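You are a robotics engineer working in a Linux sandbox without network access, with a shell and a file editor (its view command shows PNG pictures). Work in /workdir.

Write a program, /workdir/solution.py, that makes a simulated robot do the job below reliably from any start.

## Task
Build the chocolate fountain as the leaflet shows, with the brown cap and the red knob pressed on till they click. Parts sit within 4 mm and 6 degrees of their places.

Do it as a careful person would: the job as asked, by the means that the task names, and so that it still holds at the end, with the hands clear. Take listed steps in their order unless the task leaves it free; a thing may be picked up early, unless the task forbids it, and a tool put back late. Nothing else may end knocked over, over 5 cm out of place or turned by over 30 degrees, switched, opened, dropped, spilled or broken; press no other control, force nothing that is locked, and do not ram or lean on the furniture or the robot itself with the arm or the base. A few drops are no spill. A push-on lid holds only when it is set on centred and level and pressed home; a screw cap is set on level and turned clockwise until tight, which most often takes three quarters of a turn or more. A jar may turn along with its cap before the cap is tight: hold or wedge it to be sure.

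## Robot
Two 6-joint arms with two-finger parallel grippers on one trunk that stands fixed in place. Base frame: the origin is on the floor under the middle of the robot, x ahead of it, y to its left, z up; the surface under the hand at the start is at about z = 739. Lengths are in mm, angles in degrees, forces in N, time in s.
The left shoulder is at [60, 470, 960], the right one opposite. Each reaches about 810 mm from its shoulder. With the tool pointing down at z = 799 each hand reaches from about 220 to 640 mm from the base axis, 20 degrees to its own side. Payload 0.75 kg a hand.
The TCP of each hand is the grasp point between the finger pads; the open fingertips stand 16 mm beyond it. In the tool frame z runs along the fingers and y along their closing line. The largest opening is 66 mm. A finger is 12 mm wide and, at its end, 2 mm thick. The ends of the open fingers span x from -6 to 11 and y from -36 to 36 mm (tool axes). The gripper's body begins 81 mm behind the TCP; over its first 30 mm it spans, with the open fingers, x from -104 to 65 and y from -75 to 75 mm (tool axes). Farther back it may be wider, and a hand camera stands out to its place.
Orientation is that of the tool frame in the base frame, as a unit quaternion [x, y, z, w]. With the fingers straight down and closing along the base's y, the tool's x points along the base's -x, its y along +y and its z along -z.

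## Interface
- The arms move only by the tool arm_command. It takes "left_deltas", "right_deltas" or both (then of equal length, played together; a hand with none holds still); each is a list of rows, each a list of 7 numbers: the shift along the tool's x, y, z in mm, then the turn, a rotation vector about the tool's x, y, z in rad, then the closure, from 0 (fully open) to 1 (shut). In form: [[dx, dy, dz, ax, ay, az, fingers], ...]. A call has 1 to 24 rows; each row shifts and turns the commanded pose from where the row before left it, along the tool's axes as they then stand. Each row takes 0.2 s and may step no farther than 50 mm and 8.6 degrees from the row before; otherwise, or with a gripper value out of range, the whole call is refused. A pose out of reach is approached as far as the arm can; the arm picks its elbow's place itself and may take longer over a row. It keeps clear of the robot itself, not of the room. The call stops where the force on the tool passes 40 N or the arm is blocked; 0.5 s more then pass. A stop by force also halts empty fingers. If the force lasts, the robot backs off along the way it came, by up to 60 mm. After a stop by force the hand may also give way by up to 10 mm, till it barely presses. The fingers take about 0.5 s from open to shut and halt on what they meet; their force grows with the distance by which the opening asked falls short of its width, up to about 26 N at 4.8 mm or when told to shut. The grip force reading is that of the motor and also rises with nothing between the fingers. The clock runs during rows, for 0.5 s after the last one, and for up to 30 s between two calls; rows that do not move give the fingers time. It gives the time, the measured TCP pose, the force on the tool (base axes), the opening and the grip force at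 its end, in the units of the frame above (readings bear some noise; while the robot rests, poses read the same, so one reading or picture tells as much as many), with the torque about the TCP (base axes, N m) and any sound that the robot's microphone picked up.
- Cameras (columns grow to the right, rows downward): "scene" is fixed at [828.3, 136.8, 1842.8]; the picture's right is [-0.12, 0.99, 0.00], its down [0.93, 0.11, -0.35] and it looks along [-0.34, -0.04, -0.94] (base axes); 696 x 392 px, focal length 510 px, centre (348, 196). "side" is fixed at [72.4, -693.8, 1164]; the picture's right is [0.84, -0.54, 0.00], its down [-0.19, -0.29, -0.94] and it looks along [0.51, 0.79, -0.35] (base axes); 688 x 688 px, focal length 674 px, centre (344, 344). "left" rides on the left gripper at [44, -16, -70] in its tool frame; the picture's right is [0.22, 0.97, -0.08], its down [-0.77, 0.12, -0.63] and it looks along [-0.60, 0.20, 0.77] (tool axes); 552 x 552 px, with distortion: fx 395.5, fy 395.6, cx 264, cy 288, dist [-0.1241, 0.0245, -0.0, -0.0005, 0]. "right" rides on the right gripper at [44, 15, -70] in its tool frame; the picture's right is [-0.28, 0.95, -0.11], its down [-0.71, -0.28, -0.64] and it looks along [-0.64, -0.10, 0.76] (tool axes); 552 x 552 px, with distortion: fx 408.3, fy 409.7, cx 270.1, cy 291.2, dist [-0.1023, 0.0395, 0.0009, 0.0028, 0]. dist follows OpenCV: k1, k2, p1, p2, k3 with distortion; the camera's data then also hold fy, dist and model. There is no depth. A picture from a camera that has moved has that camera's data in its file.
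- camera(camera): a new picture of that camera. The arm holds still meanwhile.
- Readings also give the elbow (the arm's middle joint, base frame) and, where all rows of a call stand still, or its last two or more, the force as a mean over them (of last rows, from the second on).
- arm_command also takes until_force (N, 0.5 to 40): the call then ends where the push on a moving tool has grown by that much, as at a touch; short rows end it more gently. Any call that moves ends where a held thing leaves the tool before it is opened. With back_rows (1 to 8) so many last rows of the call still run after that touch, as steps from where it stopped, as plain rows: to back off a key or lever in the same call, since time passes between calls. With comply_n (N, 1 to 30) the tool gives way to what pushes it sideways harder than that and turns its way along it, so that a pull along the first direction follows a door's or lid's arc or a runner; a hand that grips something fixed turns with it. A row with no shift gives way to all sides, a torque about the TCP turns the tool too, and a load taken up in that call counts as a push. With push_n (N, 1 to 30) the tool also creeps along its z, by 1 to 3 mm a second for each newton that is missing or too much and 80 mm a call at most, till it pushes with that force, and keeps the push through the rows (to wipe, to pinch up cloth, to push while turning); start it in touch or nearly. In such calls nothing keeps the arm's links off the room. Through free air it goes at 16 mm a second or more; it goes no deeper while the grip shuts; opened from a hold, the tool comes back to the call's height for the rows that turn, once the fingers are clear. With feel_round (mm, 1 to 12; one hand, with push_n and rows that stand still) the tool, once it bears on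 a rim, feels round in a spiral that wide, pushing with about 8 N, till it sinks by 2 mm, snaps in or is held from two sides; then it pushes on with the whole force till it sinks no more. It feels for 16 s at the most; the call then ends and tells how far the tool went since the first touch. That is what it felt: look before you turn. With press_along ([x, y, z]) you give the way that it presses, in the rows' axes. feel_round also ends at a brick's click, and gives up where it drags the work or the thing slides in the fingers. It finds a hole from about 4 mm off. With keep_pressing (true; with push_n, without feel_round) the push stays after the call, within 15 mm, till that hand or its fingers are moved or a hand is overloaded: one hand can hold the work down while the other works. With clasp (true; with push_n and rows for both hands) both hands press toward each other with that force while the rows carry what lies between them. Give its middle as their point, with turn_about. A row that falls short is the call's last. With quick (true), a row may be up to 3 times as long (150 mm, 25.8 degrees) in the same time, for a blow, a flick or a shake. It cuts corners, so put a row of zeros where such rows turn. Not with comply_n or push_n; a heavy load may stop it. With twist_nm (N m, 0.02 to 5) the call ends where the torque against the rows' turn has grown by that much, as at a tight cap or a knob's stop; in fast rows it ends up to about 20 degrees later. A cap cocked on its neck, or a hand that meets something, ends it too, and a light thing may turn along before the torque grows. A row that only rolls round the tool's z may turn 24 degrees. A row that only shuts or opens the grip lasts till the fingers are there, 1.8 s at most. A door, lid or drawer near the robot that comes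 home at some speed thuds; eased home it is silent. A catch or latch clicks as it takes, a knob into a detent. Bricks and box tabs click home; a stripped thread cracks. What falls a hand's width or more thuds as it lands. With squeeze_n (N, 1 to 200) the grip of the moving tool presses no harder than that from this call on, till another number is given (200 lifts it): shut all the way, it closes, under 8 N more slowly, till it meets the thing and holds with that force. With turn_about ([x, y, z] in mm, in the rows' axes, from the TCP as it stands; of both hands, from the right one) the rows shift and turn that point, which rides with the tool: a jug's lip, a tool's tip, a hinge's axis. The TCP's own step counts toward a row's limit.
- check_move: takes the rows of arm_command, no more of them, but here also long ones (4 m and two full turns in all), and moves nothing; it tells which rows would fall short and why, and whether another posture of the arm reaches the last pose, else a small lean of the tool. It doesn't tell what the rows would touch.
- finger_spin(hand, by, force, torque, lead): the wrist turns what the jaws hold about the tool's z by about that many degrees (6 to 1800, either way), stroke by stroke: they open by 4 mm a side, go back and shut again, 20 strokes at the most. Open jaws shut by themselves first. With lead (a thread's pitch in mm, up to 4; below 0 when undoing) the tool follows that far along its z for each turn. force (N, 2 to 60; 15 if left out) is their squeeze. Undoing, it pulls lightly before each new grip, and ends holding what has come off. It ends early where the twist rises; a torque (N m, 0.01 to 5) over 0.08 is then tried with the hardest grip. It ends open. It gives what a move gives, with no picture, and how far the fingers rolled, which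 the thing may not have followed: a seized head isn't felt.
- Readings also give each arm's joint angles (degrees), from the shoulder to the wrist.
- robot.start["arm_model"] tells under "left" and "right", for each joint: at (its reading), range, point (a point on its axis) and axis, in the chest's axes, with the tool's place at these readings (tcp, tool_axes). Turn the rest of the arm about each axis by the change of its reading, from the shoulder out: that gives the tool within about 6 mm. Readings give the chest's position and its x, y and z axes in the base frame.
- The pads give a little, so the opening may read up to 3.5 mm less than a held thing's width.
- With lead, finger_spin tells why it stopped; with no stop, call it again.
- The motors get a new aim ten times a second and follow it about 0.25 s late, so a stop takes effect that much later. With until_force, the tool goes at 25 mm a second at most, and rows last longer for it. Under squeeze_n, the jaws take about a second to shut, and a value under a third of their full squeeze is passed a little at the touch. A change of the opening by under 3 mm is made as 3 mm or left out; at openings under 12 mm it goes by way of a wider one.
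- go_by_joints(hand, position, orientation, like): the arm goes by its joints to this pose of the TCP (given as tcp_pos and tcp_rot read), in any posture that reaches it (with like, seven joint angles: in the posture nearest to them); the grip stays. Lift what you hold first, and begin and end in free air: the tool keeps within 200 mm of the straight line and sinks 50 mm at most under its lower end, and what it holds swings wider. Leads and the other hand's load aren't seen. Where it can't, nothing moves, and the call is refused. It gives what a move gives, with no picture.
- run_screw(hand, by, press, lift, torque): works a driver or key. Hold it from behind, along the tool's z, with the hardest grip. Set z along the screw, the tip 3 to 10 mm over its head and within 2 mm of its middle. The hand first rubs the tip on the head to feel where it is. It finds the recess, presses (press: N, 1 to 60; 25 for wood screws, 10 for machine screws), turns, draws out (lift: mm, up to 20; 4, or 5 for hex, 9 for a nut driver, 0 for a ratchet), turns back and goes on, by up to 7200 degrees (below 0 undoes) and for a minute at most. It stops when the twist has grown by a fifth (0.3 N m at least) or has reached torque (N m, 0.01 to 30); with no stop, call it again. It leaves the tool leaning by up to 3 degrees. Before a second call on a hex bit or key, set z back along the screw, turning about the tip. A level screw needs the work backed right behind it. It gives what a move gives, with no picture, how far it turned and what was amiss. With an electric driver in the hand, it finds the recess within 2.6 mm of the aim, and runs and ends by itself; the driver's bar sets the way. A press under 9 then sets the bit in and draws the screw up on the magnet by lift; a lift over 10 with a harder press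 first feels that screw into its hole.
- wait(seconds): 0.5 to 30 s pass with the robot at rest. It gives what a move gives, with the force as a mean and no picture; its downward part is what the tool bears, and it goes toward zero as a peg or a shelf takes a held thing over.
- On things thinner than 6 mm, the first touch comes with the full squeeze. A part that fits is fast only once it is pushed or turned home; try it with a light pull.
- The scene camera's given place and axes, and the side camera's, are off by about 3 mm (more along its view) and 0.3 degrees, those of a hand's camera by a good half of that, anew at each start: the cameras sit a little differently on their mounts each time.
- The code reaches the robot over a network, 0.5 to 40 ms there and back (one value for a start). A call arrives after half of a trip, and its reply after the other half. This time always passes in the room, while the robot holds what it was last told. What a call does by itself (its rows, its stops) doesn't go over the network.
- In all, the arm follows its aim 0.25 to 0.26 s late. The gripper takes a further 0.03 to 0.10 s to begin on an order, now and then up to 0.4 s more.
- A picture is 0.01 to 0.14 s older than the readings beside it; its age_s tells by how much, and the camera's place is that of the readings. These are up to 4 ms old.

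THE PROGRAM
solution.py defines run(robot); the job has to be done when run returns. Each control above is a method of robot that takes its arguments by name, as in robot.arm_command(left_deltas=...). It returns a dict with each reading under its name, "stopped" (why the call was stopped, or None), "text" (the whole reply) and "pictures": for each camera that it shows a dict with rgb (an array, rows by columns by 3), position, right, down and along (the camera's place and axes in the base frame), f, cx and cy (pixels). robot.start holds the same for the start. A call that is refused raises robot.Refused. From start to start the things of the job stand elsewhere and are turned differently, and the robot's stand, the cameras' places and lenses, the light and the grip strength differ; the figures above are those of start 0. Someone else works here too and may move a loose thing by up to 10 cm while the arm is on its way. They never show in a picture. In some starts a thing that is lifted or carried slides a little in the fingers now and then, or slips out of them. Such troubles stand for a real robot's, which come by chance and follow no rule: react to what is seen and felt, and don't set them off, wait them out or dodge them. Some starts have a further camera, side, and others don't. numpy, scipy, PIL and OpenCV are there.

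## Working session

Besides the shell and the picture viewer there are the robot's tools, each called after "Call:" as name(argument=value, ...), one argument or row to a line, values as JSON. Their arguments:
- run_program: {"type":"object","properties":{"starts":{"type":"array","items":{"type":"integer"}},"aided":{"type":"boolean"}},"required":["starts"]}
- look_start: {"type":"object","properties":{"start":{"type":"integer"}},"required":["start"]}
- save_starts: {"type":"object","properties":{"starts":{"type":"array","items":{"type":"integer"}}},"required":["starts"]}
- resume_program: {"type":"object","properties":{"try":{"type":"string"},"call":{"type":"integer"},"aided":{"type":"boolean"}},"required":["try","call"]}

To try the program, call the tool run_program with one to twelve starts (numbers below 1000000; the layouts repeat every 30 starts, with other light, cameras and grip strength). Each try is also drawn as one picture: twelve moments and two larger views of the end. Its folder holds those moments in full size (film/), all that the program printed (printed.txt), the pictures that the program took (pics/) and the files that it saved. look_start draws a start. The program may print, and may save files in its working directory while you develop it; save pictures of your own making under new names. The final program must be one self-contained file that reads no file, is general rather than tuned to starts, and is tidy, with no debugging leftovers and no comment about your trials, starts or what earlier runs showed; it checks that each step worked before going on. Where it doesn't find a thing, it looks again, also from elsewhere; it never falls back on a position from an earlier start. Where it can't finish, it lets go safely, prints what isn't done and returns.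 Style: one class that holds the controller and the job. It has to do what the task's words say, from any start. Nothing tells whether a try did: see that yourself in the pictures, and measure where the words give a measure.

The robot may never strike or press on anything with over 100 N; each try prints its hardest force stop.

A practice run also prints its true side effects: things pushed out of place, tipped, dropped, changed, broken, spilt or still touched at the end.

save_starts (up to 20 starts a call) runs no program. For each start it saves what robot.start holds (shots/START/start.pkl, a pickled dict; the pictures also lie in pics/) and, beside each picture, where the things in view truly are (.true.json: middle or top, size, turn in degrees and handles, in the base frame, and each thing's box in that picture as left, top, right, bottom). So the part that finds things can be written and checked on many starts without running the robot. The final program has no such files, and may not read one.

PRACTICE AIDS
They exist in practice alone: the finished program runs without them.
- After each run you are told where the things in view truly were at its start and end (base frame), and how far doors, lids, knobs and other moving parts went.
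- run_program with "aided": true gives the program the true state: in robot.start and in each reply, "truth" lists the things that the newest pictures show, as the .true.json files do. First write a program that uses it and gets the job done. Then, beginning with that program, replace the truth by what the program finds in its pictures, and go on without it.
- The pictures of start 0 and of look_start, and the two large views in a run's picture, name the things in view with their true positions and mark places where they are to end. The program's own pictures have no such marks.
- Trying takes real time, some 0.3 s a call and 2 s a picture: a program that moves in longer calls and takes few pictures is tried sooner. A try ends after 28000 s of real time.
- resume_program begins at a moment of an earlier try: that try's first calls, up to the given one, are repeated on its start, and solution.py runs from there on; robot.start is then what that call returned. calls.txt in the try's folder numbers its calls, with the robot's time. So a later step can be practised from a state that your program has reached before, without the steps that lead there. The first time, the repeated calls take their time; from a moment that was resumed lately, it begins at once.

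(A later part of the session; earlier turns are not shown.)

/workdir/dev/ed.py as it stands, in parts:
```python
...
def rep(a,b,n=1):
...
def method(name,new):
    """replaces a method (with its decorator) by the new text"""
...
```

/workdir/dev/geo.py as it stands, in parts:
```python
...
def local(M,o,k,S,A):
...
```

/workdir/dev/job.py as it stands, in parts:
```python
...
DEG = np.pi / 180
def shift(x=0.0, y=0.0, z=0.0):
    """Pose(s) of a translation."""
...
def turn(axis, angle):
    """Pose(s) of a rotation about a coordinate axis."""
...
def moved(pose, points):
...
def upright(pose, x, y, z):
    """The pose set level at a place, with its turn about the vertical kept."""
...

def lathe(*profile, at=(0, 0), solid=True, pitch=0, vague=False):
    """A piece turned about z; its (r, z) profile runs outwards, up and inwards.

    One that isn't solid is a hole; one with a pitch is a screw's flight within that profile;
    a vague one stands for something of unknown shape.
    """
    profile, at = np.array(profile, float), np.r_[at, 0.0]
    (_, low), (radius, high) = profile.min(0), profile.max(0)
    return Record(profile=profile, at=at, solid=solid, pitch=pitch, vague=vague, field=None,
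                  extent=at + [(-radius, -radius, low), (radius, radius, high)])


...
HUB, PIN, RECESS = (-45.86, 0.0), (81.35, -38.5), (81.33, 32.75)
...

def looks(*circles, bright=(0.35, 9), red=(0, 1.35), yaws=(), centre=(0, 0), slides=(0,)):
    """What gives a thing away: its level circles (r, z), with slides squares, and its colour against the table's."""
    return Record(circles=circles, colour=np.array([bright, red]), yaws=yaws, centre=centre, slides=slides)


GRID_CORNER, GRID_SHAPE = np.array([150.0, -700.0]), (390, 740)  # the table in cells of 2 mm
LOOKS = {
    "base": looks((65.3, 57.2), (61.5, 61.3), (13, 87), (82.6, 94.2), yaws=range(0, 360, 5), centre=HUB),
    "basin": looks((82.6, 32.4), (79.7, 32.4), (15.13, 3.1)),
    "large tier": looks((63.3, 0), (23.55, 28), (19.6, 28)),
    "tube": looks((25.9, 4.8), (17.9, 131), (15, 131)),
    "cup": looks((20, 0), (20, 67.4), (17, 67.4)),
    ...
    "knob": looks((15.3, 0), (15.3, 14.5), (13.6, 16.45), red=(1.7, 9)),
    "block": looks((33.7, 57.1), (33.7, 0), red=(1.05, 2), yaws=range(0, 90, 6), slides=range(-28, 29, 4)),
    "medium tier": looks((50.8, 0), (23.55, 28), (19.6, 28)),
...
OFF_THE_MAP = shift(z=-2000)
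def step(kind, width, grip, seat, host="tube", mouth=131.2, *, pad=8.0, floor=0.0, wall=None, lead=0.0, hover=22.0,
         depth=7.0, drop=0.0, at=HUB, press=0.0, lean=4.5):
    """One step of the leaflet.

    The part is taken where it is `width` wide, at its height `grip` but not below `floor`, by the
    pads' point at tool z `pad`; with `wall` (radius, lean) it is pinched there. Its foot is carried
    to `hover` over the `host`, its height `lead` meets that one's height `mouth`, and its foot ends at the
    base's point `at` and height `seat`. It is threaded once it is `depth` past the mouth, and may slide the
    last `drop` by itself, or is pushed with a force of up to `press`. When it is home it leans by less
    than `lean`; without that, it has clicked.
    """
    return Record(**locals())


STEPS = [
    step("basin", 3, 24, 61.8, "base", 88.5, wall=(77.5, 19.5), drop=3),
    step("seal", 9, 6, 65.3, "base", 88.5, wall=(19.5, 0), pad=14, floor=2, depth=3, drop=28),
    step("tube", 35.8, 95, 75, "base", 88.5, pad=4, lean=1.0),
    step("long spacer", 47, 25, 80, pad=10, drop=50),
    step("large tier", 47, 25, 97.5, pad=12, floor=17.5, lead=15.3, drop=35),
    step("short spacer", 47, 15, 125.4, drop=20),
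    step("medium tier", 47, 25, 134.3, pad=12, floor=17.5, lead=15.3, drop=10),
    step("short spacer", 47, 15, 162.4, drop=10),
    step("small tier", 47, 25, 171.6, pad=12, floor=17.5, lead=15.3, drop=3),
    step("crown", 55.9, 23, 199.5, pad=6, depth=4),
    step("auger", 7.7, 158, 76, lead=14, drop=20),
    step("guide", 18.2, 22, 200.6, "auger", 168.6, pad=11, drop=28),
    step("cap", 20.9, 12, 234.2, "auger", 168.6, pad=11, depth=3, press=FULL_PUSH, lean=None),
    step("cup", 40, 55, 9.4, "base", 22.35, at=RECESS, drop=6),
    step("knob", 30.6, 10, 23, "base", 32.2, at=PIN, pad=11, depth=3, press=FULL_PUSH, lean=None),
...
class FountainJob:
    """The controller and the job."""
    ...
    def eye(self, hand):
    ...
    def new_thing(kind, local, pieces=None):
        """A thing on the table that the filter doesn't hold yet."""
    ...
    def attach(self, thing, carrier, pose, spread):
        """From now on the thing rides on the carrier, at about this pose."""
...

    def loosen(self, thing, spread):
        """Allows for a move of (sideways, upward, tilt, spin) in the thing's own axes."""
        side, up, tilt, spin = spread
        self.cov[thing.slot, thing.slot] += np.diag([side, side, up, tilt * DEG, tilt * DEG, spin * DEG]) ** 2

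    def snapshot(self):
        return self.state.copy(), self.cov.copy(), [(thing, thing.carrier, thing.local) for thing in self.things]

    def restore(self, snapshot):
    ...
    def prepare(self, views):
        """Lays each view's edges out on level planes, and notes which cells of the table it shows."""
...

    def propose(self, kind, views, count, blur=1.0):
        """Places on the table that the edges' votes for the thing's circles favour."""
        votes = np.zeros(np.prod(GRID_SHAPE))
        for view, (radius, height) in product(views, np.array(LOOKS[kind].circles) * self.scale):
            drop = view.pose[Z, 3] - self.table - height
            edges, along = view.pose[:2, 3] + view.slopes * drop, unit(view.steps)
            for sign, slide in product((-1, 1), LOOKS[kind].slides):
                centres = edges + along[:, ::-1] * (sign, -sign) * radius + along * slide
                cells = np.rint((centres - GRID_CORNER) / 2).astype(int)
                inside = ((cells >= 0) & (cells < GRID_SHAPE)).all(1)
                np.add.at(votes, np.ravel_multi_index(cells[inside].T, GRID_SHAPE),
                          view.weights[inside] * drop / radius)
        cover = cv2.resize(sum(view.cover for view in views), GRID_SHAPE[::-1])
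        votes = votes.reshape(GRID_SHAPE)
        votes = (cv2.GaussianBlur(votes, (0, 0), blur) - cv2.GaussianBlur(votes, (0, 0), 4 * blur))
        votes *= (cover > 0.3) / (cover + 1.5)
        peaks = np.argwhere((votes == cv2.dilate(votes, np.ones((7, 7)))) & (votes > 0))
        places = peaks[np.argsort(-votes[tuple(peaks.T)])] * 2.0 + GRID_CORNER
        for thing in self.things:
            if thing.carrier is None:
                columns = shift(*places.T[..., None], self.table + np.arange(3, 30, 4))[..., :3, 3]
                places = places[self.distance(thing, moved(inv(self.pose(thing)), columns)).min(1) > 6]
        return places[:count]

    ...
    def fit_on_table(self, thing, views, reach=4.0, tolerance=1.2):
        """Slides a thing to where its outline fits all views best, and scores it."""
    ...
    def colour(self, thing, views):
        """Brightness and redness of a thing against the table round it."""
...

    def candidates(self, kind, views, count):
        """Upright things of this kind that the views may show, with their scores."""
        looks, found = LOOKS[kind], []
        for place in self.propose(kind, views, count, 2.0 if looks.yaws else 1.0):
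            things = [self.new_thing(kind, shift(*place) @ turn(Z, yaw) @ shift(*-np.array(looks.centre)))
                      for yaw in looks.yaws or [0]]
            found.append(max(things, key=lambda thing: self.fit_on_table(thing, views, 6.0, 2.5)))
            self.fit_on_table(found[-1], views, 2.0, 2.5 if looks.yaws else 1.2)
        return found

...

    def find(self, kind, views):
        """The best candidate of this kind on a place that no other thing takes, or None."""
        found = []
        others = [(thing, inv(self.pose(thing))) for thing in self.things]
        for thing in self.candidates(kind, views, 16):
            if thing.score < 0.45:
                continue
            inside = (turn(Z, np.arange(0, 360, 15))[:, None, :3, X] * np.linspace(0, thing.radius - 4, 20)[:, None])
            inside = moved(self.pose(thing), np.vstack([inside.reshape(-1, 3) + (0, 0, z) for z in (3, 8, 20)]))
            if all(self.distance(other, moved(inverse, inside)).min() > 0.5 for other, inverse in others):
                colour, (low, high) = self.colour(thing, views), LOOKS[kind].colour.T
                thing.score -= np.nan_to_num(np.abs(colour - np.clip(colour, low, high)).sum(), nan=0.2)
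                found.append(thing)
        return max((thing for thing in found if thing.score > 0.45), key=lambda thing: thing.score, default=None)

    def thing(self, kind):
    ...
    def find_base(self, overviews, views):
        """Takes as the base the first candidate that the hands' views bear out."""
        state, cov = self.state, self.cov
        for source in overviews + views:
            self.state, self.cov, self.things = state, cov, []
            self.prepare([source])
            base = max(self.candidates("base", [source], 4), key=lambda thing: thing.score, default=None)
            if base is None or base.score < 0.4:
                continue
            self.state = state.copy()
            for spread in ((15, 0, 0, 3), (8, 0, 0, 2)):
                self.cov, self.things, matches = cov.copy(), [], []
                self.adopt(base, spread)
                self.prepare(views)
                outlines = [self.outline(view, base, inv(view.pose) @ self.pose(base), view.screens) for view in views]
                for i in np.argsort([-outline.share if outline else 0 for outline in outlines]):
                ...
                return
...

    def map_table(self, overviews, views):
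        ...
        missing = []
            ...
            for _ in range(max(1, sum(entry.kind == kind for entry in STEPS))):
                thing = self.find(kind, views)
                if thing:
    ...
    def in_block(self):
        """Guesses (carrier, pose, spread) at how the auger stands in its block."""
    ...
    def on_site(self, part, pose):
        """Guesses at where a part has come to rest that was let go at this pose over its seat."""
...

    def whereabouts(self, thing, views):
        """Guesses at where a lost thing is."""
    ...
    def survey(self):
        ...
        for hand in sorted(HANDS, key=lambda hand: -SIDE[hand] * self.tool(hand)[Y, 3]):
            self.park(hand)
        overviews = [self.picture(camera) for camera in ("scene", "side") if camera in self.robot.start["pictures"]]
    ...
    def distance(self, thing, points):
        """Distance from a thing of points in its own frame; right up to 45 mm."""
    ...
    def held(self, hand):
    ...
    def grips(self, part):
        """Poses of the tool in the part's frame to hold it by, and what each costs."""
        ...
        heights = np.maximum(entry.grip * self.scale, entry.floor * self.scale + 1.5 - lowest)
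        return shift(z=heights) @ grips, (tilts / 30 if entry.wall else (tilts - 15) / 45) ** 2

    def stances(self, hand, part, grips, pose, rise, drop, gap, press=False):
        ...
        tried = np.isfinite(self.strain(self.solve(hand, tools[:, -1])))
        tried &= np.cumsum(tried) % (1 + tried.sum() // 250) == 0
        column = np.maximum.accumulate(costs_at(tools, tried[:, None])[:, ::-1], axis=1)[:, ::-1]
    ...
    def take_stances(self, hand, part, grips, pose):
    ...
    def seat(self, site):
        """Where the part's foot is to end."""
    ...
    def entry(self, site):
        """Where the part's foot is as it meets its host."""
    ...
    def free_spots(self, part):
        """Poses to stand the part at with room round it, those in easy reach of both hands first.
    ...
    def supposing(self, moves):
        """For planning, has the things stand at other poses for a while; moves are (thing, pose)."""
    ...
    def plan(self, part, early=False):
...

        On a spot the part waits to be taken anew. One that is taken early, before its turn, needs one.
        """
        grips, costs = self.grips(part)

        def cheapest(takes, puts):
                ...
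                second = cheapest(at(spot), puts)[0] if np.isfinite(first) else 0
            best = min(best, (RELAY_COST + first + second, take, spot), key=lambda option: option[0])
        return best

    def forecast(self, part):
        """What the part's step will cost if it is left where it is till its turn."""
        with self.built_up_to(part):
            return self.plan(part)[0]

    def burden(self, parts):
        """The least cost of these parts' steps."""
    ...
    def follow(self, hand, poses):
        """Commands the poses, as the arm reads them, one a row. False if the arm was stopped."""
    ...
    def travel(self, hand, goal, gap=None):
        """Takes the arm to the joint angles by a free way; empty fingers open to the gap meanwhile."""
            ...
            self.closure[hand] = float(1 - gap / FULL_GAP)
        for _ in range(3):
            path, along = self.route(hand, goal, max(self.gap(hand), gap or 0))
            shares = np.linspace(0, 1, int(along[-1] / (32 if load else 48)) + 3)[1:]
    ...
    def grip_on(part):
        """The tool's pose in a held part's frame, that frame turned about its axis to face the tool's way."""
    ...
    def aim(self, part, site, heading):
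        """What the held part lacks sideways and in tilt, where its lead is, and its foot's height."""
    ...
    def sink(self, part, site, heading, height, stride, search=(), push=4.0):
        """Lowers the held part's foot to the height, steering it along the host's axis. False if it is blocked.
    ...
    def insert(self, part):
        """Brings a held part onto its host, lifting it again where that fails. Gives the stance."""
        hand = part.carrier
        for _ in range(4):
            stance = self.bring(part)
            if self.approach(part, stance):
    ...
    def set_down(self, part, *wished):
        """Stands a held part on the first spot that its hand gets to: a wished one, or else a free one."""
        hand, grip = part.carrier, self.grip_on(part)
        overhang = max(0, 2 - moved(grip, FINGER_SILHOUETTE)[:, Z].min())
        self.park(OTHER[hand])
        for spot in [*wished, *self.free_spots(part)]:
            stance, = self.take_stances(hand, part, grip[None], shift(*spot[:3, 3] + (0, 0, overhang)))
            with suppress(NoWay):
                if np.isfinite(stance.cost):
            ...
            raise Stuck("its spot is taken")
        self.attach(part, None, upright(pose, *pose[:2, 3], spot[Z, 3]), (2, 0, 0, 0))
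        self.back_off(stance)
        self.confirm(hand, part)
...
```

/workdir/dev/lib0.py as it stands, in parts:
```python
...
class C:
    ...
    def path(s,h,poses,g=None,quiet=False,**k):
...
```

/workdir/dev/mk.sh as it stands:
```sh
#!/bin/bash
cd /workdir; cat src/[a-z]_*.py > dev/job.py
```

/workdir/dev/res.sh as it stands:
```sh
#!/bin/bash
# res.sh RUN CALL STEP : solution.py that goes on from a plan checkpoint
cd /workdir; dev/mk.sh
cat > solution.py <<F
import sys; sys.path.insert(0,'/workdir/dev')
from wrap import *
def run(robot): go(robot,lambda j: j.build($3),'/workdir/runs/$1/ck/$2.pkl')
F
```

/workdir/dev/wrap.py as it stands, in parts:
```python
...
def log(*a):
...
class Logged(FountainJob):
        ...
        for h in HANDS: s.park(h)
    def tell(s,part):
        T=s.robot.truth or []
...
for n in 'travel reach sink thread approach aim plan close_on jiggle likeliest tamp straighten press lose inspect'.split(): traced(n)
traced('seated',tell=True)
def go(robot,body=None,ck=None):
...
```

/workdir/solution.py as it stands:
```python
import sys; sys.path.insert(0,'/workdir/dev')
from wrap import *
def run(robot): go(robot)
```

```bash
cd /workdir && rm -rf tmp/src_ctx8 && cp -r src tmp/src_ctx8 && cat dev/ed.py dev/res2.sh && cat dev/off.py | cut -c1-220 && cat dev/lg.py dev/sum.py | cut -c1-200 && grep -n "heading" src/*.py | cut -c1-170
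```

```text
import glob
def rep(a,b,n=1):
    hit=0
    for f in glob.glob('/workdir/src/*.py'):
        s=open(f).read(); hit+=s.count(a)
    assert hit==n or (n==0 and hit),(hit,a)
    for f in glob.glob('/workdir/src/*.py'):
        s=open(f).read(); open(f,'w').write(s.replace(a,b))
def method(name,new):
    """replaces a method (with its decorator) by the new text"""
    import re
    for f in glob.glob('/workdir/src/*.py'):
        s=open(f).read(); m=re.search(r'(    @\w+\n)?    def %s\(.*?\n(?=\n    def |\n    @|\n    # --|\n\ndef |\Z)'%name,s,re.S)
        if m:
            open(f,'w').write(s[:m.start()]+new.lstrip('\n')+s[m.end()+(not new):]); return
    raise KeyError(name)
#!/bin/bash
# res2.sh RUN CALL FIRST LAST : like res.sh, with the steps as they are now
cd /workdir; dev/mk.sh
cat > solution.py <<F
import sys; sys.path.insert(0,'/workdir/dev')
from wrap import *
def body(j):
    for p in j.parts: p.step=min((s for s in STEPS if s.kind==p.kind),key=lambda s:abs(s.seat-p.step.seat))
    j.build($3,$4)
def run(robot): go(robot,body,'/workdir/runs/$1/ck/$2.pkl')
F
import sys,pickle,time,glob; sys.path.insert(0,'/workdir/dev')
from job import *
from sheet import sheet
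np.set_printoptions(suppress=True,precision=2,linewidth=220)
NAME={'fountain base':'base','fountain basin':'basin','shaft seal':'seal','tower tube':'tube','tower crown':'crown','white auger':'auger','auger guide':'guide','skewer cup':'cup','auger cap':'cap','switch knob':'knob'}
STARTS=[0,1,2,5,9,12,16,21,26,28]
def load(s):
    V,T,_=pickle.load(open(f'/workdir/runs/010_start{s}/views.pkl','rb'))
    st=pickle.load(open(f'/workdir/shots/{s}/start.pkl','rb'))
    j=FountainJob(Record(start=st)); views=[j.make_view(*v) for v in V]
    for t in T: t['kind']=NAME.get(t['name'],t['name'])
    return j,views,T
def overlay(j,v,z=1,things=None,fingers=True):
    j.place_view(v); S=j.screens(v)
    im=cv2.resize((255*(v.rgb[:,:,::-1]/255.)**.7).astype(np.uint8),None,fx=z,fy=z,interpolation=cv2.INTER_CUBIC)
    dot=lambda p,c: cv2.circle(im,tuple((((p+.5)*z-.5)*16).astype(int)),14,c,-1,cv2.LINE_AA,4)
    for t in things or j.things:
        rel=inv(v.pose)@j.pose(t); o=j.outline(v,t,rel,S)
        if o:
            p,n,_=j.draw(v,o,rel); off,w=j.edge_peaks(v,p,n,3); f=(w*np.exp(-.5*(off/1.3)**2)).max(1)
            for a,b in zip(p,f): dot(a,(0,255,0) if b>.4 else (255,0,255))
    if fingers:
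      for s in S:
        if s.thing is None:
            for pc in s.pieces:
                for a,b in pc.edges:
                    P=moved(s.pose,np.linspace(a,b,25)); u=j.pixels(v,P)
                    for p in u[j.in_frame(v,u)]: dot(p,(255,200,0))
    return im
def calib(s):
    j,views,T=load(s); H=[v for v in views if v.camera in HANDS]
    ok=[j.calibrate_mount(v) for v in H[::3]]
    b=j.new_thing('base',shift(*T[0]['centre'][:2])@turn(Z,T[0]['yaw'])); j.adopt(b,(6,0,0,2))
    for v in H: j.study(v,[b])
    for t in T[1:]:
        if t['kind']!='auger': j.adopt(j.new_thing(t['kind'],shift(*t['centre'][:2])),(4,0,0,0))
    for v in H: j.study(v,j.things)
    for v in views: j.place_view(v)
    print(s,sum(ok),j.state[12:15],j.state[36:39],j.table.round(1),T[0]['foot_top_z'][0],round(sum(sum(t['size']) for t in T)/2947.3,4),j.scale.round(4))
    return j,views,T
def rect(j,v,F,a0,a1,b0,b1,k=1,st=50):
    A,B=np.meshgrid(np.arange(a0,a1,1/k),np.arange(b0,b1,1/k)); u=j.pixels(v,moved(inv(v.pose)@F,np.c_[A.ravel(),B.ravel(),0*A.ravel()])).reshape(*A.shape,2).astype(np.float32)
    im=cv2.remap(v.rgb[:,:,::-1].copy(),u,None,cv2.INTER_CUBIC); o=im.copy()
    if not st: return im
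    for a in range(a0,a1,st): cv2.line(o,(int((a-a0)*k),0),(int((a-a0)*k),1999),(0,160,0) if a else (0,0,255)); cv2.putText(im,str(a),(int((a-a0)*k),30),0,.4,(255,0,0))
    for z in range(b0,b1,st): cv2.line(o,(0,int((z-b0)*k)),(1999,int((z-b0)*k)),(0,160,0) if z else (0,0,255)); cv2.putText(im,str(z),(0,int((z-b0)*k)),0,.4,(255,0,0))
    return cv2.addWeighted(im,.7,o,.3,0)
def state(f):
    class U(pickle.Unpickler):
        def persistent_load(_,k): return SHAPES[k]
    j=FountainJob.__new__(FountainJob); j.__dict__.update(U(open(f,'rb')).load()); return j
def moment(run,n):
    """filter state after look n, and that view"""
    d=glob.glob('/workdir/runs/*%s'%run.replace(':','_start'))[0]; j=state(f'{d}/ov/{n:03d}.pkl')
    if hasattr(j,'pic'): cam,p=j.pic; p=dict(p,rgb=cv2.imdecode(p['rgb'],1))
    else:
        import json
        k=sorted(glob.glob(d+'/ov/*.pkl')).index(f'{d}/ov/{n:03d}.pkl')-len(glob.glob(d+'/ov/*.pkl')); f=sorted(glob.glob(d+'/pics/*.png'))[k]
        p=json.load(open(f[:-3]+'json')); p['rgb']=cv2.imread(f)[:,:,::-1]; cam=f.split('_')[-1][:-4]
    return j,j.make_view(cam,p,j.reading)
def section(j,v,pose,r,z0,z1,k=5,st=10):
    d=v.pose[:3,3]-pose[:3,3]; P=pose@turn(Z,np.degrees(np.arctan2(*(inv(pose)[:3,:3]@d)[1::-1]))+90)@turn(X,-90)
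    return rect(j,v,P@np.diag([j.scale]*3+[1]),-r,r,-z1,-z0,k,st)
def crop(run,n,kind,size=400,z=None,r=None,ov=False):
    j,v=moment(run,n); c=[t for t in j.things if t.kind==kind]; t=min(c,key=lambda t:norm(j.pose(t)[:3,3]-v.pose[:3,3]))
    P=moved(inv(v.pose)@j.pose(t),np.array([[0,0,t.middle[2] if z is None else z]])*j.scale); p=j.pixels(v,P)[0]; r=int((r or t.bound*1.1)*v.focal[0]/P[0,2])
    k=size/(2*r); im=overlay(j,v,k,[t],False) if ov else cv2.resize((255*(v.rgb[:,:,::-1]/255.)**.7).astype(np.uint8),None,fx=k,fy=k,interpolation=cv2.INTER_CUBIC)
    return cv2.getRectSubPix(im,(size,size),tuple(map(float,p*k)))[::-1,::-1]
def grid(ims,cols=4,f='/workdir/tmp/a.jpg'):
    while len(ims)%cols: ims.append(ims[0]*0)
    cv2.imwrite(f,np.vstack([np.hstack(ims[i:i+cols]) for i in range(0,len(ims),cols)]))
import sys,re
"""compact log: lg.py run [from call] [to call]"""
import glob
f=glob.glob('/workdir/runs/*%s/log.txt'%sys.argv[1].replace(':','_start'))[0]
a=int(sys.argv[2]) if len(sys.argv)>2 else 42; b=int(sys.argv[3]) if len(sys.argv)>3 else 1e9
n=0; out=''; F=''
for l in open(f):
    m=re.search(r'[#@](\d+)',l)
    if m: n=int(m.group(1))
    if n<a or n>b: continue
    l=re.sub(r' +',' ',l.strip()).replace('[ ','[').replace(' ]',']')
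    m=re.match(r'aim \[(.*?)\] \[(.*?)\] over entry (\S+) seat (\S+)',l)
    if m: out+=' (%s|%s%s)'%(m.group(3),m.group(1).replace(' ',','),F); F=''; continue
    m=re.match(r'#\d+ t\d+ \w \d+r \[.*?\] F \[(.*?)\] gap (\S+) (\S+)(.*)',l)
    if m:
        fz=float(m.group(1).split()[2]); F=' F%.0f'%fz if fz>4 else ''
        if m.group(4).strip(): out+=' <#%d gap %s %s %s>'%(n,m.group(2),m.group(3),m.group(4).strip()[:110])
        continue
    if re.match(r'-> (reach|watch|sink|thread|approach) True|THREAD|APPROACH|REACH|TRAVEL|WATCH|SINK|PLAN|-> plan|TRUE hub|LIKELIEST|SEATED',l): continue
    if l.startswith('JIGGLE'): out+=' J'; continue
    if l.startswith('->'): out+=' '+l; continue
    if ' look ' in l:
        l=re.sub(r'base [-\d][^;]*(; |$)','',l); l=re.sub(r' sh\S+','',l).replace(' look ',' ')
        l=re.sub(r' sp[012] su[0-4] \[-?0\.[0-3]? -?0\.[0-3]? -?0\.[0-3]?\] \[-?0\.[0-4]? -?0\.[0-4]?\]','',l)
        if '-v' not in sys.argv: l=re.sub(r' sp\d+ su[0-9] \[.*?\] \[.*?\]','',l); out+=' '+l; continue
    out+='\n'+l
print(out)
import sys,glob,re
for a in sys.argv[1:]:
  for f in sorted(glob.glob('/workdir/runs/%s/log.txt'%(a.replace(':','_start') if ':' in a else a+'_*'))):
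    n=0; out=f.split('/')[-2]+':'; kind=''
    for l in open(f):
        m=re.search(r'[#@](\d+)',l); n=int(m.group(1)) if m else n; l=re.sub(r' +',' ',l.strip())
        if l.startswith('INSTALL'): out+=' |%s@%d'%(''.join(w[:3] for w in l.split()[2:]),n)
        elif l.startswith('JIGGLE'): out+='J'
        elif l.startswith('TAMP'): out+='T'
        elif l.startswith('STRAIGHTEN'): out+='S'
        elif l.startswith('MOVED') and l[:16]==kind: pass
        elif l.startswith('PRESS'): out+='P'
        elif l.startswith('-> sink False'): out+='b'
        elif l.startswith('-> seated False'): out+='?'
        elif l.startswith('-> thread False'): out+=' MISS'
        elif l.startswith('-> approach False'): out+=' SLID'
        elif l.startswith('-> reach False'): out+=' HELD@%d'%n
        elif l.startswith(('LOSE','INSPECT')): out+=' '+l[:24]
        elif l.startswith('DRIFT'): out+=' drift@%d'%n
        elif l.startswith('MOVED') and 'seal' not in l or re.match('STUCK in (take|put|set_down|locate|drift)',l): out+=' <%d %s>'%(n,l.replace('STUCK in ','')[:70]); kind=l[:16]
        elif re.match('LOCATE|SET_DOWN|DRAW',l): out+=' %s@%d'%(l.split()[0].lower(),n)
        elif 'stopped' in l: out+=' <%d %s>'%(n,l.split('hand): ')[-1][:26])
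        elif 'heard' in l: out+='(%s)'%l.split('heard')[-1][1:12].strip()
        elif l.startswith('Traceback'): out+=' CRASH'
    print(re.sub(r' \|\w+@\d+J?J?b?(P\(snap\))?(?= \||$)','.',out))
src/d_plan.py:113:        heading = np.arctan2(y * SIDE[hand] - SHOULDER[hand][Y], x - SHOULDER[hand][X]) / DEG / 2
src/d_plan.py:114:        return self.solve(hand, shift(x, y * SIDE[hand], height) @ turn(Z, heading) @ turn(Y, 180 - tilt))
src/d_plan.py:158:        headings = np.arange(-180, 180, 3)
src/d_plan.py:161:        tools = shift(z=heights) @ (pose @ turn(Z, headings) @ grips[:, None]).reshape(-1, 1, 4, 4)
src/d_plan.py:181:        best = costs.reshape(len(grips), -1).argmin(1) + np.arange(len(grips)) * len(headings)
src/d_plan.py:183:                       heading=headings[i % len(headings)], rise=rise, gap=gap) for grip, i in zip(grips, best)]
src/d_plan.py:331:        heading, tilt, distance = np.array(list(product(range(-120, 121, 15), range(-10, 51, 10),
src/d_plan.py:334:        tools = (shift(*middle) @ turn(Z, heading) @ turn(Y, 180 - tilt)
src/f_job.py:104:    def aim(self, part, site, heading):
src/f_job.py:108:        goal = shift(*foot[:2], height) @ turn(Z, heading) @ self.grip_on(part)
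src/f_job.py:112:    def sink(self, part, site, heading, height, stride, search=(), push=4.0):
src/f_job.py:119:            step, rotation, point, foot = self.aim(part, site, heading)
src/f_job.py:178:        grasp = leaning @ shift(*pose[:3, 3]) @ turn(Z, stance.heading) @ stance.grip
src/f_job.py:253:            self.sink(part, part.step, stance.heading, self.entry(part.step)[Z] + above, above / 2.5, push=8)
src/f_job.py:259:        done = self.sink(part, site, stance.heading, self.entry(site)[Z] - site.depth, 2.5, (1.5, 2.5, 3.5))
src/f_job.py:264:        if not done or norm(self.aim(part, site, stance.heading)[0][:2]) > 4:
src/f_job.py:266:        self.sink(part, site, stance.heading, self.seat(site)[Z] + (3 if site.press else stance.drop), 6, (1.5, 2.0))
src/f_job.py:376:        self.sink(part, site, stance.heading, spot[Z, 3] + overhang + 10, 12, (1.5, 2.5), push=8)
src/f_job.py:378:        self.sink(part, site, stance.heading, spot[Z, 3] - 20, 3, push=3)
```

```bash
cd /workdir && ls runs/041_start134/ck | sort -n | tr '\n' ' '; python3 dev/lg.py 041:134 578 592 | cut -c1-190
```

```text
42.pkl 54.pkl 85.pkl 96.pkl 127.pkl 181.pkl 196.pkl 207.pkl 240.pkl 254.pkl 301.pkl 316.pkl 362.pkl 365.pkl 371.pkl 385.pkl 426.pkl 438.pkl 477.pkl 490.pkl 526.pkl 539.pkl 572.pkl 584.pkl 587.pkl 666.pkl 668.pkl 678.pkl 680.pkl 690.pkl 692.pkl 702.pkl 705.pkl 712.pkl  #578 r: crown 0.89
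CLOSE_ON @580 right crown #582 r: crown 0.86 #584 r: crown 0.88
TRUE crown [-153.2 -436.4 33.] tilt 1 yaw 34 est [-147.4 -439. 33.7] tilt 0.9
PUT @584 crown <#585 gap 0.0 19.0 stopped in row 17 (right hand): the held thing left the tool; the commanded pose is now the measured one stopp>
LOSE @585 crown it is not between the fingers
STUCK in lose it is not between the fingers
STUCK in travel it is not between the fingers
STUCK in put it is not between the fingers
STUCK in install it is not between the fingers
LOCATE @587 crown #588 l:  #589 r:  #591 r: 
```

```bash
cd /workdir && cat > tmp/e1.py <<'EOF'
import sys; sys.path.insert(0,'/workdir/dev')
from ed import *
# facing instead of heading
rep("heading=headings[i % len(headings)], rise=rise, gap=gap) for grip, i in zip(grips, best)]",
    "facing=facings[i % len(facings)], rise=rise, gap=gap) for grip, i in zip(grips, best)]")
rep("headings = np.arange(-180, 180, 3)","facings = shift(*-pose[:3, 3]) @ pose @ turn(Z, range(-180, 180, 3))")
rep("(pose @ turn(Z, headings) @ grips[:, None])","(shift(*pose[:3, 3]) @ facings @ grips[:, None])")
rep("np.arange(len(grips)) * len(headings)","np.arange(len(grips)) * len(facings)")
rep("def aim(self, part, site, heading)","def aim(self, part, site, facing)")
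rep("@ turn(Z, heading) @ self.grip_on(part)","@ facing @ self.grip_on(part)")
rep("def sink(self, part, site, heading,","def sink(self, part, site, facing,")
rep("self.aim(part, site, heading)","self.aim(part, site, facing)")
rep("turn(Z, stance.heading)","stance.facing")
rep("stance.heading","stance.facing",0)
# looks
rep('''def looks(*circles, bright=(0.35, 9), red=(0, 1.35), yaws=(), centre=(0, 0), slides=(0,)):
    """What gives a thing away: its level circles (r, z), with slides squares, and its colour against the table's."""
    return Record(circles=circles, colour=np.array([bright, red]), yaws=yaws, centre=centre, slides=slides)
''','''def looks(*circles, bright=(0.35, 9), red=(0, 1.35), slides=(0,), poses=shift(z=[0])):
    """What gives a thing away: its level circles (r, z), with slides squares, and its colour against the table's.

    The poses are those that it may have with the circles' axis on the origin.
    """
    return Record(circles=circles, colour=np.array([bright, red]), slides=slides, poses=poses)
''')
rep('''(82.6, 94.2), yaws=range(0, 360, 5), centre=HUB),''','''(82.6, 94.2), poses=turn(Z, range(0, 360, 5)) @ shift(-HUB[X])),''')
rep('''yaws=range(0, 90, 6), slides=range(-28, 29, 4)),''','''slides=range(-28, 29, 4), poses=turn(Z, range(0, 90, 6))),''')
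rep('''def propose(self, kind, views, count, blur=1.0):
        """Places on the table that the edges' votes for the thing's circles favour."""
        votes = np.zeros(np.prod(GRID_SHAPE))''','''def propose(self, marks, views, count):
        """Places on the table that the edges' votes for a thing's circles favour."""
        votes, blur = np.zeros(np.prod(GRID_SHAPE)), min(len(marks.poses), 2.0)''')
rep("np.array(LOOKS[kind].circles)","np.array(marks.circles)")
rep("LOOKS[kind].slides","marks.slides")
method("candidates",'''
    def candidates(self, kind, marks, views, count):
        """Things of this kind and with these looks that the views may show, with their scores."""
        found = []
        for place in self.propose(marks, views, count):
            things = [self.new_thing(kind, shift(*place) @ pose) for pose in marks.poses]
            found.append(max(things, key=lambda thing: self.fit_on_table(thing, views, 6.0, 2.5)))
            self.fit_on_table(found[-1], views, 2.0, 2.5 if len(things) > 1 else 1.2)
        return found
''')
rep('''def find(self, kind, views):
        """The best candidate of this kind on''','''def find(self, kind, marks, views):
        """The best candidate on''')
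rep("self.candidates(kind, views, 16)","self.candidates(kind, marks, views, 16)")
rep("LOOKS[kind].colour.T","marks.colour.T")
rep('self.candidates("base", [source], 4), key=lambda thing: thing.score, default=None)','self.candidates("base", LOOKS["base"], [source], 4), key=lambda thing: thing.score, default=None)')
rep("thing = self.find(kind, views)","thing = self.find(kind, LOOKS[kind], views)")
method("whereabouts",'''
    def laid(self, part, tilt, yaws):
        """Poses in which the part rests with its axis tilted that far, its middle over the origin."""
        pose = turn(Y, tilt) @ shift(z=-part.height * self.scale / 2)
        section = np.insert(np.vstack([piece.profile for piece in part.pieces]), 1, 0, 1) * self.scale
        return turn(Z, yaws) @ shift(z=-moved(pose, section)[:, Z].min()) @ pose

    def fallen_looks(self, part, tilt):
        """What gives a part away that stands on its head or lies on its side."""
        if tilt == 180:
            return looks(*[(r, part.height - z) for r, z in LOOKS[part.kind].circles], poses=self.laid(part, tilt, [0]))
        poses = self.laid(part, tilt, np.arange(0, 360, 480 / max(part.height, 48)))
        poses = poses[:, None] @ turn(Z, range(0, 360, 120 if part.kind == "auger" else 360))
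        return looks((part.step.width / 2, part.radius), slides=np.linspace(-0.5, 0.5, 15) * part.height,
                     poses=poses.reshape(-1, 4, 4))

    def whereabouts(self, thing, views):
        """Guesses at where a lost thing is."""
        last, guesses = thing.last_seen, self.in_block() * (thing.kind == "auger")
        ways = [LOOKS[thing.kind]] if thing.kind in LOOKS else []
        if thing in self.parts and last[Z, 3] > self.table + 3:
            ways += [self.fallen_looks(thing, tilt) for tilt in thing.step.falls]
        with self.supposing([(thing, OFF_THE_MAP)]):
            self.prepare(views)
            if thing.kind == "base":
                turned = upright(last, 0, 0, self.table) @ turn(Z, range(-30, 31, 10)) @ inv(shift(*HUB))
                poses = [pose for place in self.propose(*ways, views, 3) for pose in shift(*place) @ turned]
                return [(None, last, (15, 0, 0, 5))] + [(None, pose, (6, 0, 0, 5)) for pose in poses]
            for marks in ways:
                if found := self.find(thing.kind, marks, views):
                    guesses.append((None, self.pose(found), (4, 0, 0, 4 * (len(marks.poses) > 1))))
        if thing in self.parts and norm(last[:2, 3] - self.seat(thing.step)[:2]) < 30:
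            guesses += self.on_site(thing, last)
        return guesses
''')
rep("colour, (low, high) = self.colour(thing, views), marks.colour.T","colour, (low, high) = self.colour(thing, views), LOOKS.get(kind, marks).colour.T")
method("loosen",'''
    def loosen(self, thing, spread):
        """Allows for a move of (sideways, upward, tilt, spin), in the table's axes or else in the thing's own."""
        side, up, tilt, spin = spread
        axes = np.kron(np.eye(2), np.eye(3) if thing.carrier else thing.local[:3, :3])
        root = np.diag([side, side, up, tilt * DEG, tilt * DEG, spin * DEG]) @ axes
        self.cov[thing.slot, thing.slot] += root.T @ root
''')
rep("press=0.0, lean=4.5):","press=0.0, lean=4.5, falls=()):")
rep('''than `lean`; without that, it has clicked.
''','''than `lean`; without that, it has clicked. If it is dropped, it may come to rest tilted by one of `falls`.
''')
rep("pad=4, lean=1.0)","pad=4, lean=1.0, falls=(93.7,))")
rep("pad=10, drop=50)","pad=10, drop=50, falls=(90,))")
rep("125.4, drop=20)","125.4, drop=20, falls=(90,))")
rep("162.4, drop=10)","162.4, drop=10, falls=(90,))")
rep("pad=6, depth=4)","pad=6, depth=4, falls=(80.2, 180))")
rep("lead=14, drop=20)","lead=14, drop=20, falls=(90,))")
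rep("pad=11, drop=28)","pad=11, drop=28, falls=(112.3, 180))")
rep("lean=None),","lean=None, falls=(90, 180)),",2)
rep("at=RECESS, drop=6)","at=RECESS, drop=6, falls=(90, 180))")
EOF
python3 tmp/e1.py && dev/mk.sh && python3 -c "import sys; sys.path.insert(0,'dev'); import job" && python3 dev/sum.py 042 | cut -c1-400
```

```text
042_start137: set_down@54b draw_base@67 LOSE @98 base None locate@100 set_down@124b |bas@137 SLID |sea@189 SLID <215 put it can't be set in as it is held> set_down@215b |sea@229?P drift@273JJbP set_down@329b........... |cup@925JJJb |kno@974 set_down@989bP(snap)
042_start144: set_down@54b draw_base@67 LOSE @95 base None locate@98 set_down@121b. |sea@178?P drift@215JJbP set_down@269b.............
042_start146:. |sea@86 set_down@104b?P drift@156JJbP set_down@210b. |lonspa@274 set_down@286bJ. |shospa@423 set_down@437b... |cro@646 <649 MOVED tower crown [ 363. -491. 754.] [ 354. -399. 754.] 0> LOSE @651 crown <651 take the crown is not where it was> locate@653.. |gui@762 set_down@774b. |cup@883JJJb.
042_start149: set_down@53b set_down@82b draw_base@96 LOSE @123 base None locate@125 LOSE @133 knob it is not <133 take it is not where it was> locate@133 set_down@154b. |sea@217?P drift@257JJbP set_down@311b............ |cup@970 set_down@983b
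```

```bash
cd /workdir && cat > tmp/e2.py <<'EOF'
import sys; sys.path.insert(0,'/workdir/dev')
from ed import *
rep('''        return shift(z=heights) @ grips, (tilts / 30 if entry.wall else (tilts - 15) / 45) ** 2
''','''        grips, costs = shift(z=heights) @ grips, (tilts / 30 if entry.wall else (tilts - 15) / 45) ** 2
        if stands(self.pose(part)):
            return grips, costs
        return np.vstack([grips, shift(z=part.height * self.scale) @ turn(Y, 180) @ grips]), np.tile(costs, 2)
''')
rep('''def lathe(''','''def stands(pose):
    return pose[Z, Z] > 0.7


def lathe(''')
rep('''        tried &= np.cumsum''','''        tried &= np.tile(np.abs(facings[:, Z, Y]) < 0.25, len(grips))
        tried &= np.cumsum''')
rep('''take, spot), key=lambda option: option[0])
        return best
''','''take, spot), key=lambda option: option[0])
        if np.isinf(best[0]) and not stands(self.pose(part)):
            for spot in self.free_spots(part)[:12:4]:
                for lying in spot @ self.laid(part, part.step.falls[0], range(0, 360, 45)):
                    first, take = cheapest(takes, at(lying))
                    second = cheapest(at(lying), at(spot))[0] if np.isfinite(first) else 0
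                    best = min(best, (2 * RELAY_COST + first + second, take, lying), key=lambda option: option[0])
        return best
''')
rep('''before its turn, needs one.
''','''before its turn, needs one.
        A fallen part that can't be stood up as it is, is first laid on its side there.
''')
rep("overhang = max(0, 2 - moved(grip, FINGER_SILHOUETTE)[:, Z].min())\n        self.park","self.park")
rep('''            stance, = self.take_stances(hand, part, grip[None], shift(*spot[:3, 3] + (0, 0, overhang)))
''','''            overhang = stands(spot) * max(0, 2 - moved(grip, FINGER_SILHOUETTE)[:, Z].min())
            stance, = self.take_stances(hand, part, grip[None], shift(z=overhang) @ spot)
''')
rep('''        self.attach(part, None, upright(pose, *pose[:2, 3], spot[Z, 3]), (2, 0, 0, 0))
''','''        pose = shift(*pose[:2, 3], spot[Z, 3]) @ stance.facing @ self.grip_on(part) @ part.local
        self.attach(part, None, pose, (2, 0, 0, 0) if stands(spot) else (5, 0, 0, 5))
''')
rep('"""Stands a held part on the first','"""Sets a held part on the first')
rep('''        for _ in range(3):
            place, (cost''','''        for _ in range(4):
            place, (cost''')
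EOF
python3 tmp/e2.py && dev/res2.sh 041_start134 587 9 10
```

```text
(no output)
```

Call:
resume_program(
  try="041_start134",
  call=587,
  aided=true,
)

```text
start 134: the program ran to its end; ended at 869 s after 84 calls; force stops 0; side effects: none; picture: runs/043_start134/film.png
truly, at the start (base frame, mm): fountain base middle [473.0, 31.0, 788.0], turned -88.0 degrees; fountain basin middle [358.0, 346.0, 760.0], turned -90.0 degrees; shaft seal middle [324.0, 468.0, 749.0], turned -94.0 degrees; tower tube middle [594.0, 423.0, 809.0], turned -36.0 degrees; long spacer middle [614.0, 308.0, 760.0], turned -30.0 degrees; large tier middle [385.0, -178.0, 758.0], turned -106.0 degrees; short spacer middle [369.0, 565.0, 756.0], turned -158.0 degrees; medium tier middle [579.0, -213.0, 758.0], turned -158.0 degrees; short spacer middle [464.0, 456.0, 756.0], turned 116.0 degrees; small tier middle [503.0, -347.0, 758.0], turned -143.0 degrees; tower crown middle [322.0, -357.0, 756.0], turned 17.0 degrees; white auger middle [514.0, 280.0, 833.0], turned 107.0 degrees; auger guide middle [274.0, 52.0, 758.0], turned 161.0 degrees; skewer cup middle [725.0, -257.0, 777.0], turned -179.0 degrees; auger cap middle [332.0, -79.0, 754.0], turned 27.0 degrees; switch knob middle [364.0, 68.0, 752.0], turned -129.0 degrees
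truly, at the end (base frame, mm): fountain base middle [474.0, 30.0, 788.0], turned -88.0 degrees; fountain basin middle [472.0, 76.0, 821.0], turned -151.0 degrees; shaft seal middle [472.0, 75.0, 813.0], turned 111.0 degrees; tower tube middle [472.0, 76.0, 883.0], turned -81.0 degrees; long spacer middle [472.0, 77.0, 839.0], turned 86.0 degrees; large tier middle [472.0, 76.0, 854.0], turned 155.0 degrees; short spacer middle [471.0, 76.0, 916.0], turned 83.0 degrees; medium tier middle [472.0, 76.0, 890.0], turned 170.0 degrees; short spacer middle [473.0, 76.0, 880.0], turned 76.0 degrees; small tier middle [471.0, 76.0, 927.0], turned 160.0 degrees; tower crown middle [472.0, 76.0, 953.0], turned 173.0 degrees; white auger middle [514.0, 280.0, 833.0], turned 107.0 degrees; auger guide middle [274.0, 52.0, 758.0], turned 161.0 degrees; skewer cup middle [725.0, -257.0, 777.0], turned -179.0 degrees; auger cap middle [332.0, -79.0, 754.0], turned 27.0 degrees; switch knob middle [364.0, 68.0, 752.0], turned -129.0 degrees
CHECK off 311.6 0 cap tilt 1.0 1 medium tier unseen clicks 0
```

```bash
cd /workdir && python3 dev/lg.py 043:134 | cut -c1-260; grep "plan" runs/043_start134/log.txt | cut -c1-200
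```

```text
LOCATE @587 crown #588 l:  #589 r:  #591 r:  #593 r:  -> likeliest 0.82
INSTALL @593 crown
TAKE @593 crown hand=right cost=3.01 drop=0.00 rise=35 gap=66.00 tilt=135 #595 r: crown 0.86 #598 r: crown 0.89
CLOSE_ON @602 right crown #604 r: crown 0.92 #606 r: crown 0.93
TRUE crown [96.7 -239.1 29.] tilt 179 yaw 2 est [100.2 -238.2 29.5] tilt 179.5
SET_DOWN @606 crown [330. -152.2 767.3] #609 r: crown 0.86; block - (62.4|-2.,-0.) (51.3|-0.6,0.7) (38.9|0.1,0.9) (32.2|1.3,-0.3) (32.2|1.3,-0.3) (29.3|1.1,-0.1) (26.8|0.5,-0.1) (23.6|0.8,0.) (22.2|0.6,-0. F5) (21.8|-0.6,-1.2 F8) -> sink False #621 r: crown 0.
TAKE @621 crown hand=left cost=0.40 drop=0.00 rise=35 gap=66.00 tilt=38 #625 l: crown 0.89 #628 l: crown 0.90
CLOSE_ON @635 left crown #637 l: crown 0.89 #639 l: crown 0.89
TRUE crown [-148.2 -221.9 43.2] tilt 81 yaw 3 est [-144.8 -224.2 44.2] tilt 80.9
PUT @639 crown #642 l: crown 0.93; tube 0.86 #644 r: crown 0.77; tube 0.64 #645 l: crown 0.79 sp0 su14 [0. 0.1 0.1] [0. -0.]; tube 0.69 (30.3|5.3,6.8) (25.7|1.1,1.4) (21.2|1.1,-0.) (17.7|-1.,-1.5) (13.5|-0.9,-1.) #650 r: crown 0.67; tube 0.73 #651 l: crown 0.8
TRUE crown [-0.4 0.7 199.] tilt 0 yaw 9 est [0.4 0.1 198.9] tilt 0.4
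TRUE crown [-0.4 0.7 199.] tilt 0 yaw 9 est [0.4 0.1 198.9] tilt 0.4
END calls 670 t 868.5
  -> plan (16.37, hand=right cost=3.01 drop=0.00 rise=35 gap=66.00 tilt=135, [ 330.  -152.2  767.3])
  -> plan (0.65, hand=left cost=0.40 drop=0.00 rise=35 gap=66.00 tilt=38, None)
```

```bash
cd /workdir && cat > dev/drop.py <<'EOF'
"""practice only: lets parts fall on their way, to exercise the recovery"""
from wrap import *
def arm(kinds,lo=.15,hi=.55):
    rng=np.random.default_rng(int(os.getcwd().split('start')[-1])); done=set(); follow=FountainJob.follow; travel=Logged.travel
    def t(s,hand,*a,**k):
        s.__dict__['in_travel']=True
        try: return travel(s,hand,*a,**k)
        finally: s.in_travel=False
    def f(s,hand,poses):
        p=s.held(hand)
        if p and getattr(s,'in_travel',0) and p.kind in kinds and p.kind not in done and len(poses)>7:
            hub=s.seat(STEPS[0]); base=s.thing('base')
            ok=[i for i in range(4,len(poses)) if norm(poses[i][:2,3]-hub[:2])>150 and s.distance(base,moved(inv(s.pose(base)),np.array([[*poses[i][:2,3],s.table+10]])))[0]>50]
            if ok:
                done.add(p.kind); n=rng.choice(ok); log('DROP',p.kind,n,len(poses),poses[n][:3,3]); orig=s.robot.r
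                class R:
                    def __getattr__(_,k): return getattr(orig,k)
                    def arm_command(_,**k):
                        rows=k[hand+'_deltas']
                        if len(rows)<24:
                            for r in rows[-3:]: r[6]=0.0
                        return orig.arm_command(**k)
                s.robot.r=R(); follow(s,hand,poses[:n+1]); s.robot.r=orig
                s.closure[hand]=0.; follow(s,hand,[s.command[hand]]*2); s.closure[hand]=1.; follow(s,hand,[s.command[hand]]*2)
                return False
        return follow(s,hand,poses)
    Logged.follow=f; Logged.travel=t
EOF
sed -i "s/^traced('seated',tell=True)/traced('seated',tell=True); traced('locate',True,True)/; s/    def tell(s,part):/    def tell(s,part):\n        if not hasattr(part,'step'): return/" dev/wrap.py
cat > solution.py <<'EOF'
import sys; sys.path.insert(0,'/workdir/dev')
from drop import *
def run(robot):
    arm({s.kind for s in STEPS if s.falls}); go(robot)
EOF
```

```text
(no output)
```

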